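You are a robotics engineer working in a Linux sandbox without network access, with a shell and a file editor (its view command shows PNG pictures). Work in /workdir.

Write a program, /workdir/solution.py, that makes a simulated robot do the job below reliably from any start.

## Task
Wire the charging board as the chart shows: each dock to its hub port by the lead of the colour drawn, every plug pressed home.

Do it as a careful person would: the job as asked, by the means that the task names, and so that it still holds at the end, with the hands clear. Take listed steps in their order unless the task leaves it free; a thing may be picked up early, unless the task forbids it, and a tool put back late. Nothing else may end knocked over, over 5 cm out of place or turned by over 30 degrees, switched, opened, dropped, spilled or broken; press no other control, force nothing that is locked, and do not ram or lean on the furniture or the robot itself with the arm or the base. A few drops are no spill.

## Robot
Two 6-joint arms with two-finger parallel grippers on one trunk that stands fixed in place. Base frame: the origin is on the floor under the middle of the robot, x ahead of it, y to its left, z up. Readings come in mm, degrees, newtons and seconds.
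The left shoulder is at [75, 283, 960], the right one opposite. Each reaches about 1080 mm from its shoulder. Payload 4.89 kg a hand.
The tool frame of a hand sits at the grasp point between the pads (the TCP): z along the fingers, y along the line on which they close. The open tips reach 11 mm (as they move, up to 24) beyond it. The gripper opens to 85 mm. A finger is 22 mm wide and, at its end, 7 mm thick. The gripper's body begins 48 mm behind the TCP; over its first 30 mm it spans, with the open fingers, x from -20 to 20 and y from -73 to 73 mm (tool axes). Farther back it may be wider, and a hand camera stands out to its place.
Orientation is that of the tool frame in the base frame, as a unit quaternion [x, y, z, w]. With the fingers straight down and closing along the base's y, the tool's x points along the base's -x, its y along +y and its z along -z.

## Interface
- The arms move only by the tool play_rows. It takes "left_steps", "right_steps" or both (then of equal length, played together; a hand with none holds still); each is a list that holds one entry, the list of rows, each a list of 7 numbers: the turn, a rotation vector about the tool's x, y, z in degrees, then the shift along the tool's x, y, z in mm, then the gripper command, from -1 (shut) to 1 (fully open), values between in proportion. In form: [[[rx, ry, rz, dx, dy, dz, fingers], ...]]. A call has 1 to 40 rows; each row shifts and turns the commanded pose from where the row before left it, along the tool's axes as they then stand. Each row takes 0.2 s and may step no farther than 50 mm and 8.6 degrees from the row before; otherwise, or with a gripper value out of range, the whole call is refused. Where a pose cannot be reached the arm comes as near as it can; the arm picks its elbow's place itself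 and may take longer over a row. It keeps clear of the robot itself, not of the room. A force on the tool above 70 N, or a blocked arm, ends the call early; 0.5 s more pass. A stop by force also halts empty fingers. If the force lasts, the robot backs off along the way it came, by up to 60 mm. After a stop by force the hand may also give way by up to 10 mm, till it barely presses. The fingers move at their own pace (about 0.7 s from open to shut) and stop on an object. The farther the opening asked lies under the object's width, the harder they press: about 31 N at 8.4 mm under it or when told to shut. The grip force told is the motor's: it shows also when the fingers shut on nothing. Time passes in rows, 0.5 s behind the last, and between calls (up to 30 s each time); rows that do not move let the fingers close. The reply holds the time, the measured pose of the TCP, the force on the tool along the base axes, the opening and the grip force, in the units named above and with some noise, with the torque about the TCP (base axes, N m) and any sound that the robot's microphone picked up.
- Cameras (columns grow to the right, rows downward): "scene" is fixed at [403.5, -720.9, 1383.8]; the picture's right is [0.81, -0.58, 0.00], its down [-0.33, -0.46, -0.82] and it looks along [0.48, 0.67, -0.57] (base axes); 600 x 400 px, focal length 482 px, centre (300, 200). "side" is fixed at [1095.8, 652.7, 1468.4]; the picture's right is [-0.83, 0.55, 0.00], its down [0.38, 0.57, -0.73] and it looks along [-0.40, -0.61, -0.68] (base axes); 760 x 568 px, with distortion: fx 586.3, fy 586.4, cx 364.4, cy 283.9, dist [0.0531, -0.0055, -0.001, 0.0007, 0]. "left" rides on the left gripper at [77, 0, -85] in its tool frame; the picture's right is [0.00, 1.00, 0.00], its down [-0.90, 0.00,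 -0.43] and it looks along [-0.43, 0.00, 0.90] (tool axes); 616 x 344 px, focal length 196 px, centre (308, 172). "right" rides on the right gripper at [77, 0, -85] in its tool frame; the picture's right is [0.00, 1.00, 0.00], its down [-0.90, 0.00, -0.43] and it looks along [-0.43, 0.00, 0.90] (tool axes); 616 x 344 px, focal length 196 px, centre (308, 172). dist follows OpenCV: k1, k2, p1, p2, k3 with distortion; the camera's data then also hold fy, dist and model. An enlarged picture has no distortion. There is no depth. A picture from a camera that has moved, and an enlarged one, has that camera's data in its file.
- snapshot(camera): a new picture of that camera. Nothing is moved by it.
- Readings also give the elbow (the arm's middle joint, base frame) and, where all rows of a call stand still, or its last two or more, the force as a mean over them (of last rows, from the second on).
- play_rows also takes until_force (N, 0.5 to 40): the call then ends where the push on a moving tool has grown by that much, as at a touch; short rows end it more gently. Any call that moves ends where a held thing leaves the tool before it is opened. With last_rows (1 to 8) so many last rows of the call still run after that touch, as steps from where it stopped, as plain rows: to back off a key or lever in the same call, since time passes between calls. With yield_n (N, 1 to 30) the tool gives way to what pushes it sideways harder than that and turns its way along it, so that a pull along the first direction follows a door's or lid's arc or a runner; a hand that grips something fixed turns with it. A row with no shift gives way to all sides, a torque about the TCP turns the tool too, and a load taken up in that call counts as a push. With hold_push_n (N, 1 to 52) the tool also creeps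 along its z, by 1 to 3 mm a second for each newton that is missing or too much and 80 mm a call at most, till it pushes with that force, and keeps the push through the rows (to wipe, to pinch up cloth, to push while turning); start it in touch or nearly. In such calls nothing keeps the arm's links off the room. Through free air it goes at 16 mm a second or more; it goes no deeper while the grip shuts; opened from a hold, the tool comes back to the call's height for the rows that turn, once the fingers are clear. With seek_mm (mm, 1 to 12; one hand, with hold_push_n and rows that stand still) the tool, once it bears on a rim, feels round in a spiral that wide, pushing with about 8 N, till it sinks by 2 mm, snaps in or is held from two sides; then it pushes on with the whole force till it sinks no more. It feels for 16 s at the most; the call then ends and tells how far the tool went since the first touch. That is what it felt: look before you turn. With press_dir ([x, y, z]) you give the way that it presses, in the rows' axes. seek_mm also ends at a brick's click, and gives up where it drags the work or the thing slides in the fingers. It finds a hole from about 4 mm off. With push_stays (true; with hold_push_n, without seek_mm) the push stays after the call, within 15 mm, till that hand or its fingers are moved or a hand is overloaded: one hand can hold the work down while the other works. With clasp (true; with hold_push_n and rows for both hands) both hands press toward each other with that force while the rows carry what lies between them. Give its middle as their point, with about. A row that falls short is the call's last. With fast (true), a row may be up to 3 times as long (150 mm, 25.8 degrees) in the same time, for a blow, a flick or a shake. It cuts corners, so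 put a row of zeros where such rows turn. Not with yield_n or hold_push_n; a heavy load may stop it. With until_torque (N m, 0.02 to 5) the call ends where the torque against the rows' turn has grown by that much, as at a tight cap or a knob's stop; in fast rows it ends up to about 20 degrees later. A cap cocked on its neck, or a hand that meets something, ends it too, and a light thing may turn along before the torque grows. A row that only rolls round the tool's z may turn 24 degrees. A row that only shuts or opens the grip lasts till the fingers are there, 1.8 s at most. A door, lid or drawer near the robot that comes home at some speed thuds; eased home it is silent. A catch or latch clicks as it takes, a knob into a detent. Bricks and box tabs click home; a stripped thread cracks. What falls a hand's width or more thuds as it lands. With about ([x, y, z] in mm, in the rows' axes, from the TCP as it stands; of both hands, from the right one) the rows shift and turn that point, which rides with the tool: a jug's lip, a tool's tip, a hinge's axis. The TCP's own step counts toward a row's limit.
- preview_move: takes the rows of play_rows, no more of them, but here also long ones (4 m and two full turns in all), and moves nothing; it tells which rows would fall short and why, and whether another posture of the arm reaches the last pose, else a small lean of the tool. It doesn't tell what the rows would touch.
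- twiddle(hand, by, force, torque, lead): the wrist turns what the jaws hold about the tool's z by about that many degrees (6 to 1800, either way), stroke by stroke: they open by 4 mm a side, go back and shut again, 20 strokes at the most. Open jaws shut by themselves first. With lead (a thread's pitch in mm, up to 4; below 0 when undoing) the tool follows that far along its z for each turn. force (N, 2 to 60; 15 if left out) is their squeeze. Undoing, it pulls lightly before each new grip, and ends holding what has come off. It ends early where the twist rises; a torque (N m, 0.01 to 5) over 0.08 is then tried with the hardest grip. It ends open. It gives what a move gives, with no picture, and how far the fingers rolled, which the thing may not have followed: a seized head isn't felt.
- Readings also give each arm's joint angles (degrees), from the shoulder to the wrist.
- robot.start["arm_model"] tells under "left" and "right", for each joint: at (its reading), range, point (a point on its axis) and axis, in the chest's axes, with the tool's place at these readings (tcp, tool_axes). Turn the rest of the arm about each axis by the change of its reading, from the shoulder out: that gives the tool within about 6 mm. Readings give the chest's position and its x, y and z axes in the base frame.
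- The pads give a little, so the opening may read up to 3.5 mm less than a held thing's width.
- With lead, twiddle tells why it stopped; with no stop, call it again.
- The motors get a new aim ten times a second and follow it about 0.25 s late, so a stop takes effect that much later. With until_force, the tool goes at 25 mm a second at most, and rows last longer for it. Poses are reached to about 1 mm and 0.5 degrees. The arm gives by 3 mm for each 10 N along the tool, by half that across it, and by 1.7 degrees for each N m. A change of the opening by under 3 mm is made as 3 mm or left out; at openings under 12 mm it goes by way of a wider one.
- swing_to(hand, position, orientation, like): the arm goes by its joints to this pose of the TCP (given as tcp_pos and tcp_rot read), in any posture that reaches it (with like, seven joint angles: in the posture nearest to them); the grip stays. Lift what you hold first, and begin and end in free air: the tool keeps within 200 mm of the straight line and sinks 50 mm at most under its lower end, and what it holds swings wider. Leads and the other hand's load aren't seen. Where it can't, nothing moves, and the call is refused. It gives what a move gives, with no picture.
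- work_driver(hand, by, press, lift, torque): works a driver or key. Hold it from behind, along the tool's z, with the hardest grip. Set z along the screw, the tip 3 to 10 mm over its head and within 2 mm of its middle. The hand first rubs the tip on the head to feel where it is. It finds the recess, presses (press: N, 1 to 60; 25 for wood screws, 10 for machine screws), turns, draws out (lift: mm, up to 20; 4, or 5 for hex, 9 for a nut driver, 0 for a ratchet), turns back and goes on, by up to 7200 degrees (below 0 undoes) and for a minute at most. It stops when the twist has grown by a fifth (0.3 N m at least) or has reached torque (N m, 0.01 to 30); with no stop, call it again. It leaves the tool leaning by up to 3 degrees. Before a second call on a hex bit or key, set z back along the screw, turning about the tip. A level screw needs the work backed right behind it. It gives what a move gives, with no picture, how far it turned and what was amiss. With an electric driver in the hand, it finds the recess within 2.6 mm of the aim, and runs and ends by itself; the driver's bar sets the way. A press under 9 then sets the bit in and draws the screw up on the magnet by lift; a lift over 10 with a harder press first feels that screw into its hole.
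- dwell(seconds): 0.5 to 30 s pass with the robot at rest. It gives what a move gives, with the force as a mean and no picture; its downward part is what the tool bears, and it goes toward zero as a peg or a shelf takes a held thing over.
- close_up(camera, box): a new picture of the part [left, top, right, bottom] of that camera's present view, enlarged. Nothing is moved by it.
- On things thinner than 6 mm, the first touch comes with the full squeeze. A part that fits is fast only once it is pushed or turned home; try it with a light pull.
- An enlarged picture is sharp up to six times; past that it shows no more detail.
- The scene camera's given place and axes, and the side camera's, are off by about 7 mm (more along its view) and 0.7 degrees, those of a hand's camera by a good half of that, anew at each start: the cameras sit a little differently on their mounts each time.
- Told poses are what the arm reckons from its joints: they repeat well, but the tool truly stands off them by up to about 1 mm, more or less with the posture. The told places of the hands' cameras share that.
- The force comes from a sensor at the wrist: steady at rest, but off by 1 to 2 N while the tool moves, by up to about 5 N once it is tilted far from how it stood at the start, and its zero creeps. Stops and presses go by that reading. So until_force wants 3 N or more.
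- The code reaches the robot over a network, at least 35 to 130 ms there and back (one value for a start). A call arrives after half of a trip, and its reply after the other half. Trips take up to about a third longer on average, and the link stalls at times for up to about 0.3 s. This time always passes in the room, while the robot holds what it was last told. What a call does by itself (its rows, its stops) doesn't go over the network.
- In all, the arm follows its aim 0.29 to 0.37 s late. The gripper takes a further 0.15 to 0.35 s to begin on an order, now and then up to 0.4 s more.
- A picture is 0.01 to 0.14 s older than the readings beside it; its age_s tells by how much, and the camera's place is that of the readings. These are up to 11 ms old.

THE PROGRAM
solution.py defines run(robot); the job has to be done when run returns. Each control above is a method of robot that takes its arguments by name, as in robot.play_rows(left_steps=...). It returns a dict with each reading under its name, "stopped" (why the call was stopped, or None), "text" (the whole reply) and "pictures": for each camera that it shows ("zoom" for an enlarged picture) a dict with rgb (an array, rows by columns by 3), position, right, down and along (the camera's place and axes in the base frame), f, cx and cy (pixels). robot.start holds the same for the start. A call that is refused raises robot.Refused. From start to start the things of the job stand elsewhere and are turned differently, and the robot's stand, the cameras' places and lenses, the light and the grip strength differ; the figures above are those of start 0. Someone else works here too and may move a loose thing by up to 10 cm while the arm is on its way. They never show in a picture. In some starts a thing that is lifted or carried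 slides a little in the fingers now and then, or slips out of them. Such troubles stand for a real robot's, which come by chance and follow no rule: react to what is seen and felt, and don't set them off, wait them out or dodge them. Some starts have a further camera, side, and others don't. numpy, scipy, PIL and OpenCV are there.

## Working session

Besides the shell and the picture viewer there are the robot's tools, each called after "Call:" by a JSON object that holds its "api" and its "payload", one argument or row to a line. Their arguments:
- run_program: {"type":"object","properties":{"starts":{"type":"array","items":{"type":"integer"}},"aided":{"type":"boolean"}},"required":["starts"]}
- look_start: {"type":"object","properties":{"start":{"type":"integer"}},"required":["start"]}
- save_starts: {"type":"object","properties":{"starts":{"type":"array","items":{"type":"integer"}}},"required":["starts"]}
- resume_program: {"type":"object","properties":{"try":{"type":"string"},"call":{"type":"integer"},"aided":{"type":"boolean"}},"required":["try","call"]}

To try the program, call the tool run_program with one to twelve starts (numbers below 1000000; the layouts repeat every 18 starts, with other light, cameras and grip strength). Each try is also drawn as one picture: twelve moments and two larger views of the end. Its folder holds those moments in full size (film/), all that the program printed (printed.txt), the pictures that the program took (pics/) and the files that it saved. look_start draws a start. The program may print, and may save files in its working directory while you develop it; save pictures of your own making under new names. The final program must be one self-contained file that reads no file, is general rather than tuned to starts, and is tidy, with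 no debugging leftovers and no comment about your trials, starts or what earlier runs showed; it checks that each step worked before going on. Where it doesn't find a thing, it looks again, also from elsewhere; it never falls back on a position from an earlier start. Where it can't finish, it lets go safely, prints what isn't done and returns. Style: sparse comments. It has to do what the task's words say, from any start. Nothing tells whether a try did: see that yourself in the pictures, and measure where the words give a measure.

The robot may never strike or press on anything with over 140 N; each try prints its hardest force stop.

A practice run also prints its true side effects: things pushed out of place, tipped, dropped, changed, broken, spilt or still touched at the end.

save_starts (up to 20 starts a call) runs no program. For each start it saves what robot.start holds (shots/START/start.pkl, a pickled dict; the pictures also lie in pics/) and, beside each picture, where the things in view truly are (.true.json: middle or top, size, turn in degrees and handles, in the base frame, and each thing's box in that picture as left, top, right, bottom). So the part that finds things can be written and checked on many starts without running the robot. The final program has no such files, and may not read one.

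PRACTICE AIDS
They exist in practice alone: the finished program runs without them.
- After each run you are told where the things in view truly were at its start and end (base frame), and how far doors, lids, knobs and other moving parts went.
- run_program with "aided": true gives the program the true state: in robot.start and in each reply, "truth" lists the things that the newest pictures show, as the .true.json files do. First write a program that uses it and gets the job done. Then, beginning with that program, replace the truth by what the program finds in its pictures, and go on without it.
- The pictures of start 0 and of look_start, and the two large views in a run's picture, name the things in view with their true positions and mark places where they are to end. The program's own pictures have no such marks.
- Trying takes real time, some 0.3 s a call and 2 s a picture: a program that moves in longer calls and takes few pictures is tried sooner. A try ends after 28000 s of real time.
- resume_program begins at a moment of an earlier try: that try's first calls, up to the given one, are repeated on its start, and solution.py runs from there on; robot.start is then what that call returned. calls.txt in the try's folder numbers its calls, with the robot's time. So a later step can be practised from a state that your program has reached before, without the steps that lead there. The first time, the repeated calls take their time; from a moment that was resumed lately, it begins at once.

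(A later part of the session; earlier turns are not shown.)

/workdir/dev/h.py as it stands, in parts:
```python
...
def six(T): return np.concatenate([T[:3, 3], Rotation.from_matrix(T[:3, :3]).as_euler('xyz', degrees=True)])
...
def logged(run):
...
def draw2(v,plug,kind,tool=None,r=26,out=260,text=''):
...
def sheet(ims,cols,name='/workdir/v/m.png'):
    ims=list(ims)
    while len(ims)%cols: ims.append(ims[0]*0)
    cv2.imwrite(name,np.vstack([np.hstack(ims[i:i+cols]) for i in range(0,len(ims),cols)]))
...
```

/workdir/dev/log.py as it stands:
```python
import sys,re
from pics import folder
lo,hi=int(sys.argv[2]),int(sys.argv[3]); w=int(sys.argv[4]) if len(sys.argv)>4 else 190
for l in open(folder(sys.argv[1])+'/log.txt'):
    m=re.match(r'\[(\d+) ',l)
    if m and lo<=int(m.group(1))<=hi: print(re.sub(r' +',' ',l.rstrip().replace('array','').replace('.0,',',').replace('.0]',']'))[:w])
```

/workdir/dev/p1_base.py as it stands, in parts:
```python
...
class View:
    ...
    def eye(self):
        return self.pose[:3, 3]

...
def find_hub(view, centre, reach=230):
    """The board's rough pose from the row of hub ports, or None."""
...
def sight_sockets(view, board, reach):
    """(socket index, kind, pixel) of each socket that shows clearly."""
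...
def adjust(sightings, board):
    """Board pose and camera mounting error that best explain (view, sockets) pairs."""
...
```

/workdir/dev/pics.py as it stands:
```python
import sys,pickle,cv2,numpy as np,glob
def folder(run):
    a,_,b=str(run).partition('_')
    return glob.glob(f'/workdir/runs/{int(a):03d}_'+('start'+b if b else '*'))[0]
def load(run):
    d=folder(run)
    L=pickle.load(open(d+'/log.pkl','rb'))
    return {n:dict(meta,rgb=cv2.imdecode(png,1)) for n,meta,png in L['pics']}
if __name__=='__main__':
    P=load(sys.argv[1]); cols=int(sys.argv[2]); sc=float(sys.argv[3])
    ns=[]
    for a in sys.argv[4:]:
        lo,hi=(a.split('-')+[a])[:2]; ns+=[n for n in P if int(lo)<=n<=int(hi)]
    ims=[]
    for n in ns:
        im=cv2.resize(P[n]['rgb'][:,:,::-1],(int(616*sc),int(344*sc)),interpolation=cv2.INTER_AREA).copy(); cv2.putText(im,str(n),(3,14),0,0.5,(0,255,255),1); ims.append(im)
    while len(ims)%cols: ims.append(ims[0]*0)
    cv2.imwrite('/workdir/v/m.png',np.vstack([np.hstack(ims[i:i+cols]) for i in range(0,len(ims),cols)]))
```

View /workdir/v/m.png

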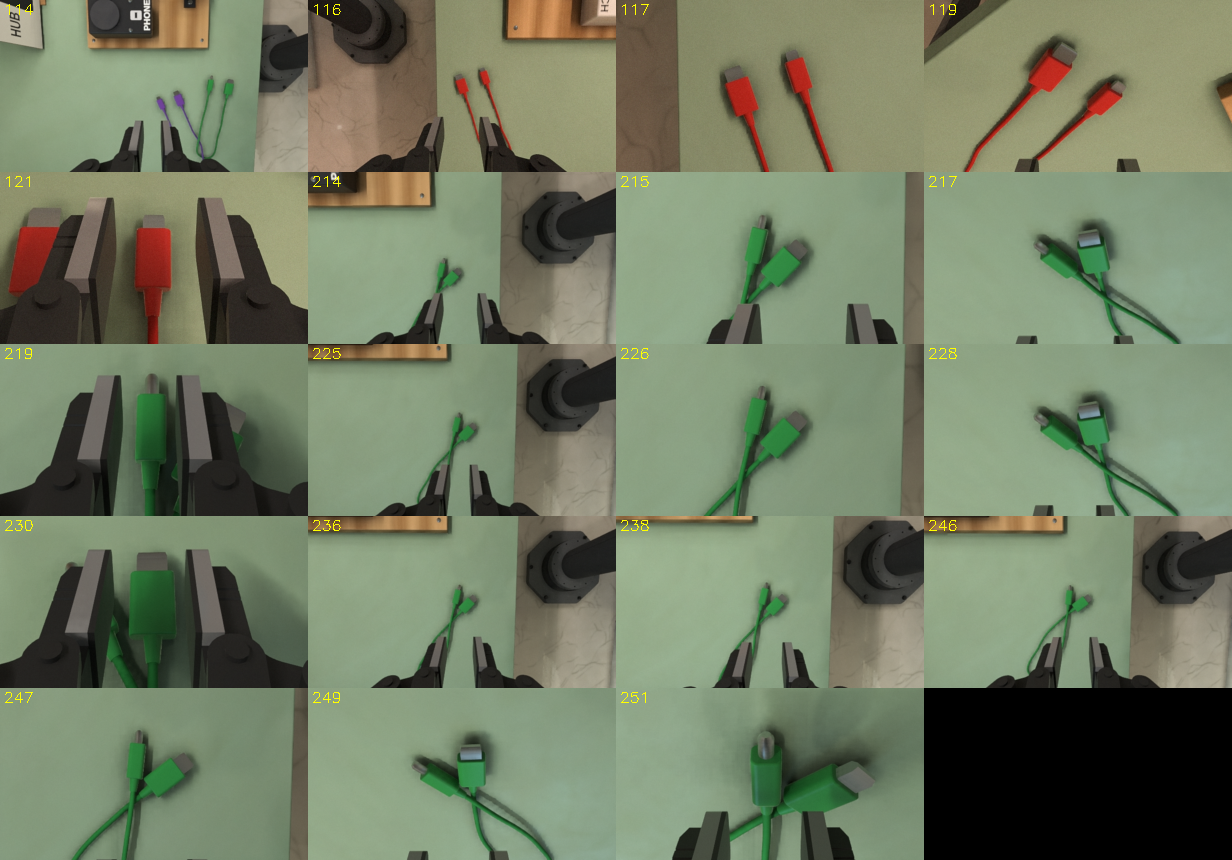

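```bash
cd /workdir; sed -n '239,245p;267,273p;309,314p' runs/038_start263/calls.txt | cut -c1-260; sed -n '229,236p' runs/038_start245/calls.txt | cut -c1-260; python dev/log.py 38_263 306 318 200 | cut -c1-160; python dev/log.py 38_245 222 240 200 | sed 's/array//g' | cut -c1-190; python dev/log.py 38_302 208 226 200 | sed 's/array//g'| cut -c1-190
```

```text
239 549.2 s play_rows
240 550.4 s play_rows
241 552.3 s play_rows
242 553.9 s play_rows
243 555.3 s play_rows
244 556.3 s play_rows
245 558.5 s play_rows
267 584.4 s play_rows
268 585.6 s play_rows
269 587.7 s play_rows
270 589.1 s play_rows
271 590.5 s play_rows
272 591.5 s play_rows
273 593.4 s play_rows
309 647.2 s play_rows
310 647.3 s close_up
311 649.9 s play_rows
312 651.1 s play_rows
313 653.1 s play_rows
314 654.8 s play_rows
229 522.1 s close_up
230 526.9 s play_rows
231 528.0 s play_rows
232 530.0 s play_rows
233 531.5 s play_rows
234 532.8 s play_rows
235 533.8 s play_rows
236 538.4 s play_rows
[306 643s] !! setback the fingers have met something
[306 643s] == pick_up green
[308 646s] == pinch_cord green
[310 647s] pinch [698.93 273.29 742.47] tool [698.93 273.29 764.12] [48. -0. 0.]
[313 653s] push 4 True nudge [-1.18 -0.38 0. ] tool [699. 272.7 764.5] err [ 1.25 -0.21 0. ] F [-0.6, -0.4, 2.2]
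[314 655s] == lay_down left green
[317 669s] push 4 False nudge 0 tool [775.1 197.2 766.1] err [ 0.94 -0.18 0.2 ] F [0.1, -0.3, 3.7] tip [ 60.77 205.88 -31.52]
[223 505s] find_plugs [] []
[225 511s] find_plugs [] []
[227 517s] find_plugs [] []
[227 517s] == pinch_cord purple
[229 522s] pinch [654.95 -6.75 740.66] tool [654.95 -6.75 762.31] [-0. -0. 0.]
[232 530s] push 4 True nudge [0.65 0. 0. ] tool [654.2 -6.5 763.4] err [-1.41 0.25 0. ] F [0.5, 0.2, 1]
[235 534s] !! setback the fingers have missed the purple cord
[235 534s] == pick_up purple
[240 542s] find_plugs [] []
[210 474s] find_plugs [] []
[212 478s] find_plugs [] []
[214 480s] find_plugs [] []
[216 488s] find_plugs [(13, ([683.48, 317.92, 742.22]), -96, ([-0.08, 0.82]), 0.66, 1.0)] []
[218 494s] find_plugs [] []
[218 494s] == pinch_cord purple
[220 500s] pinch [628.61 328.1 740.49] tool [628.61 328.1 762.14] [-12. -0. 0.]
[223 508s] push 4 True nudge [ 0.12 -0.35 0. ] tool [629.5 328.3 763.4] err [0.77 0.55 0. ] F [-0.1, -0.2, 1.8]
[224 510s] == lay_down left purple
```

```bash
cd /workdir; python dev/pics.py 38_245 4 0.5 216-244; cp v/m.png v/m1.png;  python dev/pics.py 38_302 4 0.5 204-222; python - <<'E'
import cv2,numpy as np
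cv2.imwrite('/workdir/v/m.png',np.vstack([cv2.imread('/workdir/v/m1.png'),cv2.imread('/workdir/v/m.png')]))
E
```

```text
(no output)
```

View /workdir/v/m.png

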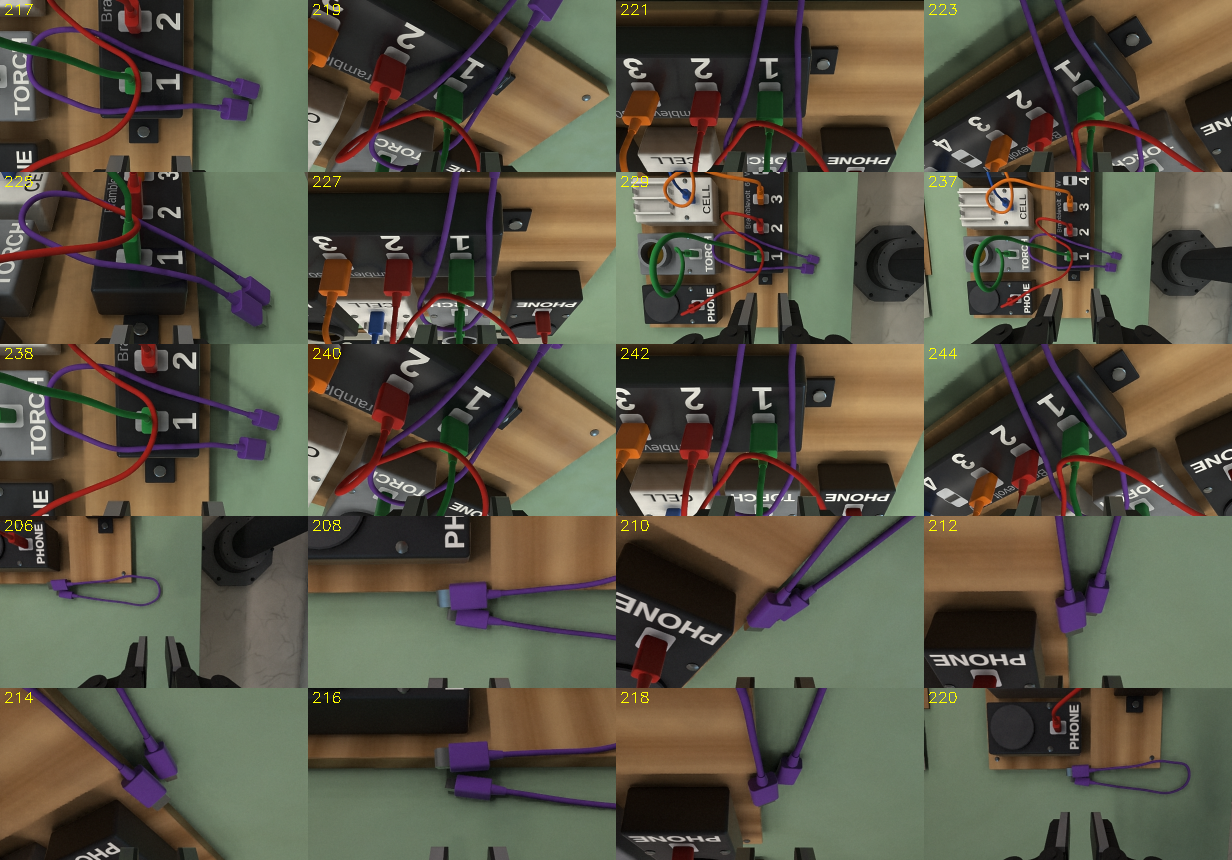

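```bash
cd /workdir; python dev/log.py 38_284 282 305 200 | grep -a "fit\|!!" | cut -c1-170; python dev/log.py 38_284 336 418 200 | grep -a "fit\|!!\|options\|find_plugs \[(" | sed 's/array//g; s/np.float64//g' | cut -c1-190; head -12 runs/038_start248/log.txt | cut -c1-170; cat > dev/t60.py <<'E'
exec(open('/workdir/dev/h.py').read())
ims=[]
for f in logged('38_284'):
    if f['n'] in (285,295,305,346,356,368):
        v=f['views'][0]
        ims+= [draw2(v,f['guess'],f['kind'],r=34,out=200,text='%d guess'%f['n']),draw2(v,f['out'][0],f['kind'],r=34,out=200,text='fit %.2f'%f['out'][1])]
sheet(ims,6,'/workdir/v/m1.png')
P=load('38_248'); ims=[cv2.resize(P[n]['rgb'][:,:,::-1],(300,168)) for n in sorted(P)[:8]]
sheet(ims,4,'/workdir/v/m2.png')
cv2.imwrite('/workdir/v/m.png',np.vstack([cv2.imread('/workdir/v/m1.png'),cv2.imread('/workdir/v/m2.png')]))
E
python dev/t60.py
```

```text
[285 628s] fit 1 red 17 moved [ 0. 1.01 0.2 -0.04 -0.02 0.16] score 0.21 cov 0.01
[285 628s] !! setback the red plug is not where it was
[295 650s] fit 1 red 17 moved [-0. 0.69 -0.53 -1.41 -0.02 -1.66] score 0.41 cov 0.79
[295 650s] !! setback the red plug is not where it was
[305 673s] fit 1 red 17 moved [-0.01 -0.43 -1.59 -1.22 0.05 -1.94] score 0.43 cov 0.79
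[305 673s] !! setback the red plug is not where it was
[343 753s] find_plugs [(13, ([ 591.63, 12.67, 1022.74]), 171, ([-0.72, -0.51]), 0.59, 0.3)] []
[343 753s] options [(38, 8, (0.29), [5, 60, 21]), (55, 8, (0.57), [5, 49, 12]), (57, 13, 0, [-99, 2, 30]), (69, 13, (0.29), [-95, 12, 22])]
[346 757s] fit 1 red 8 moved [ 0. 0. 0. -0. 0. -0.] score 0.25 cov 0.00
[346 757s] !! setback the red plug is not where it was
[353 775s] find_plugs [(13, ([ 651.62, -5.85, 1016.62]), 45, ([-0.65, 0.67]), 0.62, 0.5)] []
[353 775s] options [(68, 8, (0.51), [29, 57, -10]), (70, 13, 0, [-45, 64, 42]), (75, 13, (0.25), [-50, 55, 32]), (83, 13, (0.51), [-51, 48, 21])]
[356 780s] fit 1 red 8 moved [ 0. 0. 0. 0. 0. -0.] score 0.23 cov 0.00
[356 780s] !! setback the red plug is not where it was
[365 800s] find_plugs [(13, ([ 624.84, 74.88, 1026.82]), 104, ([-0.5 , 0.61]), 0.64, 0.9)] []
[365 800s] options [(36, 8, (0.21), [-107, -4, 32]), (37, 8, 0, [-113, -16, 38]), (39, 8, (0.42), [-103, 7, 23]), (83, 13, (0.42), [4, 63, 23])]
[368 806s] fit 1 red 8 moved [ 0. 0. 0. 0. 0. -0.] score 0.24 cov 0.00
[368 806s] !! setback the red plug is not where it was
[379 828s] find_plugs [(13, ([ 587.12, -334.79, 744.49]), 127, ([ 0.01, -0.02]), 0.84, 0.9)] []
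[381 833s] fit 1 red 13 moved [ 0.71 -0.22 -0. -0.01 -0.01 -0.03] score 0.95 cov 1.00
[385 838s] fit 1 red 13 moved [-0.96 -0.19 -0. 0. -0.07 0. ] score 0.92 cov 1.00
[385 838s] right open 13.3 39.2 grip [-3.63 0.19 26.62] slant 41.8 over -3.2 fit 11
[397 864s] find_plugs [(17, ([ 663.15, 45.82, 1037.77]), -171, ([-0.72, 0.16]), 0.68, 1.0)] []
[397 864s] options []
[397 864s] !! setback the loose red plug hangs the wrong way round
[406 882s] find_plugs [(17, ([ 678.96, 31.09, 1037.66]), 160, ([-0.69, 0.18]), 0.72, 1.0)] []
[406 882s] options []
[406 882s] !! setback the loose red plug hangs the wrong way round
[415 901s] find_plugs [(17, ([ 668.07, 42.66, 1037.27]), -171, ([-0.72, 0.13]), 0.7, 1.0)] []
[415 901s] options []
[415 901s] !! setback the loose red plug hangs the wrong way round
[8 20s] !! setback the sockets don't show clearly
the sockets don't show clearly
[16 41s] calib left [613.14  89.07 784.02   0.     0.    -0.01] [ 0.13 -1.37  1.02 -0.16 -0.4   0.43] [0.99 1.02 0.99]
chart: red from dock 1 to port 2
chart: orange from dock 4 to port 3
chart: green from dock 2 to port 1
chart: blue from dock 3 to port 5
chart: purple from dock 5 to port 4
[26 64s] !! setback the sockets don't show clearly
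the sockets don't show clearly
[34 83s] calib right [614.57  89.21 784.21   0.     0.     0.42] [-1.64 -0.    0.72  0.81  0.12 -0.17] [1.01 1.   0.97]
[38 92s] survey [('red', array([ 544.29, -205.53,  743.81]), set()), ('orange', array([731.3 , 405.23, 743.81]), set()), ('green', array([478.19, 383.96, 743.81]), {'purp
```

View /workdir/v/m.png

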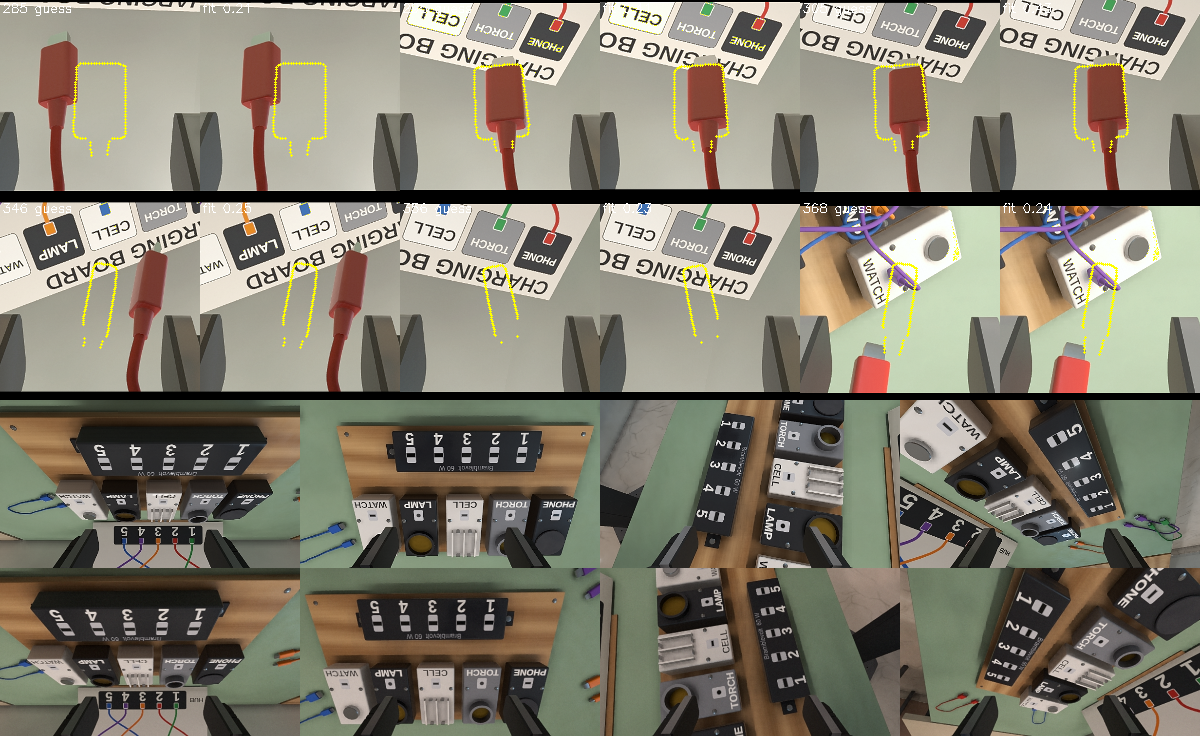

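```bash
cd /workdir; cat > dev/t61.py <<'E'
exec(open('/workdir/dev/h.py').read())
import json
from PIL import Image
run=sys.argv[1]; P=load(run)
def start(name):
    d=json.load(open(folder(run)+f'/pics/000_{name}.json')); d['rgb']=np.array(Image.open(folder(run)+f'/pics/000_{name}.png').convert('RGB')); return d
b0=None
for name in('right','left'):
    b=find_hub(View(start(name)),np.array([665,0,785.])); print(name,b is not None and six(b))
    if b0 is None: b0=b
for ns in eval(sys.argv[2]):
    board,views,sightings,fix=b0,[],[],np.eye(4)
    for n in ns:
        views.append(View(P[n],fix))
        if not sightings:
            rough=find_hub(views[-1],board[:3,3],80); print(n,'rough',rough is not None and six(rough))
            if rough is None: continue
            board=rough
        for reach in (12,4):
            seen=[(v,sight_sockets(v,board,reach)) for v in views]
            if sum(len(f) for _,f in seen)>=4:
                sightings=seen; board,fix,error=adjust(sightings,board)
                print(n,reach,[[i for i,_,_ in f] for _,f in seen],six(board),six(fix),round(error,2))
            else: print(n,reach,'few',[[i for i,_,_ in f] for _,f in seen])
E
python dev/t61.py 38_248 "[(2,4,6,8),(10,12,14,16)]"
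```

```text
right [618.5  91.5 785.    0.    0.    0. ]
left [615.5  93.  785.    0.    0.    0. ]
2 rough [620.   91.5 785.    0.    0.    0. ]
2 12 [[0, 1, 2, 3, 4, 5, 6, 7, 8, 9]] [614.07  91.32 786.07   0.     0.     0.19] [-0.    0.   -0.    0.76  0.06  0.1 ] 0.03
2 4 [[0, 1, 2, 3, 4, 5, 6, 7, 8, 9]] [614.05  91.33 786.06   0.     0.     0.19] [0.   0.   0.   0.76 0.06 0.11] 0.03
4 12 [[0, 1, 2, 3, 4, 5, 6, 7, 8, 9], [0, 1, 2, 3, 4, 5, 6, 7, 8, 9]] [612.42  91.43 784.76   0.     0.     0.38] [ 0.   -1.88 -0.56  0.76  0.19 -0.05] 0.12
4 4 [[0, 1, 2, 3, 4, 5, 6, 7, 8, 9], [0, 1, 2, 3, 4, 5, 6, 7, 8, 9]] [612.42  91.42 784.76   0.     0.     0.38] [-0.   -1.88 -0.56  0.76  0.19 -0.05] 0.12
6 12 [[0, 1, 2, 3, 4, 5, 6, 7, 8, 9], [0, 1, 2, 3, 4, 5, 6, 7, 8, 9], [0, 1, 2, 3, 4, 6, 7, 8]] [613.47  88.96 785.44   0.     0.     0.16] [-2.09  0.26 -0.89  0.98  0.04  0.08] 0.15
6 4 [[0, 1, 2, 3, 4, 5, 6, 7, 8, 9], [0, 1, 2, 3, 4, 5, 6, 7, 8, 9], [0, 1, 2, 3, 4, 6, 7, 8]] [613.47  88.96 785.44   0.     0.     0.16] [-2.09  0.27 -0.89  0.99  0.04  0.08] 0.15
8 12 [[0, 1, 2, 3, 4, 5, 6, 7, 8, 9], [0, 1, 2, 3, 4, 5, 6, 7, 8, 9], [0, 1, 2, 3, 4, 6, 7, 8], [0, 1, 2, 3, 4, 5, 6, 7, 8, 9]] [614.42  88.88 783.68   0.     0.     0.96] [-2.64 -2.56  1.01  0.24  0.45 -0.67] 0.38
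8 4 [[0, 1, 2, 3, 4, 5, 6, 7], [0, 1, 2, 3, 4, 5, 6, 7, 8, 9], [0, 1, 2, 3, 4, 6, 7, 8], [0, 1, 2, 3, 4, 5, 6, 7, 8, 9]] [614.4   88.76 783.24   0.     0.     1.31] [-2.98 -3.6   1.13 -0.    0.59 -1.04] 0.33
10 rough [614.  90. 785.   0.   0.   0.]
10 12 [[0, 1, 2, 3, 4, 5, 6, 7, 8, 9]] [612.96  90.39 785.53   0.     0.     0.58] [ 0.   -0.   -0.   -0.11  0.1   0.18] 0.01
10 4 [[0, 1, 2, 3, 4, 5, 6, 7, 8, 9]] [612.96  90.4  785.54   0.     0.     0.57] [ 0.   -0.   -0.   -0.11  0.1   0.18] 0.01
12 12 [[0, 1, 2, 3, 4, 5, 6, 7, 8, 9], [0, 1, 2, 3, 4, 5, 6, 7, 8, 9]] [613.13  88.83 783.8    0.     0.    -0.1 ] [-0.   -1.2   1.28 -0.09 -0.46  0.51] 0.03
12 4 [[0, 1, 2, 3, 4, 5, 6, 7, 8, 9], [0, 1, 2, 3, 4, 5, 6, 7, 8, 9]] [613.12  88.84 783.8    0.     0.    -0.1 ] [ 0.   -1.21  1.28 -0.09 -0.46  0.51] 0.03
14 12 [[0, 1, 2, 3, 4, 5, 6, 7, 8, 9], [0, 1, 2, 3, 4, 5, 6, 7, 8, 9], [0, 1, 2, 3, 4, 6, 7, 8]] [613.28  89.   783.89   0.     0.    -0.07] [ 0.07 -1.02  1.24 -0.09 -0.43  0.49] 0.05
14 4 [[0, 1, 2, 3, 4, 5, 6, 7, 8, 9], [0, 1, 2, 3, 4, 5, 6, 7, 8, 9], [0, 1, 2, 3, 4, 6, 7, 8]] [613.28  89.   783.89   0.     0.    -0.06] [ 0.06 -1.02  1.24 -0.09 -0.43  0.49] 0.04
16 12 [[0, 1, 2, 3, 4, 5, 6, 7, 8, 9], [0, 1, 2, 3, 4, 5, 6, 7, 8, 9], [0, 1, 2, 3, 4, 6, 7, 8], [0, 1, 2, 3, 4, 5, 6, 7, 8, 9]] [613.14  89.07 784.02   0.     0.    -0.01] [ 0.13 -1.36  1.02 -0.16 -0.4   0.43] 0.07
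16 4 [[0, 1, 2, 3, 4, 5, 6, 7, 8, 9], [0, 1, 2, 3, 4, 5, 6, 7, 8, 9], [0, 1, 2, 3, 4, 6, 7, 8], [0, 1, 2, 3, 4, 5, 6, 7, 8, 9]] [613.14  89.07 784.02   0.     0.    -0.01] [ 0.13 -1.37  1.02 -0.16 -0.4   0.43] 0.07
```

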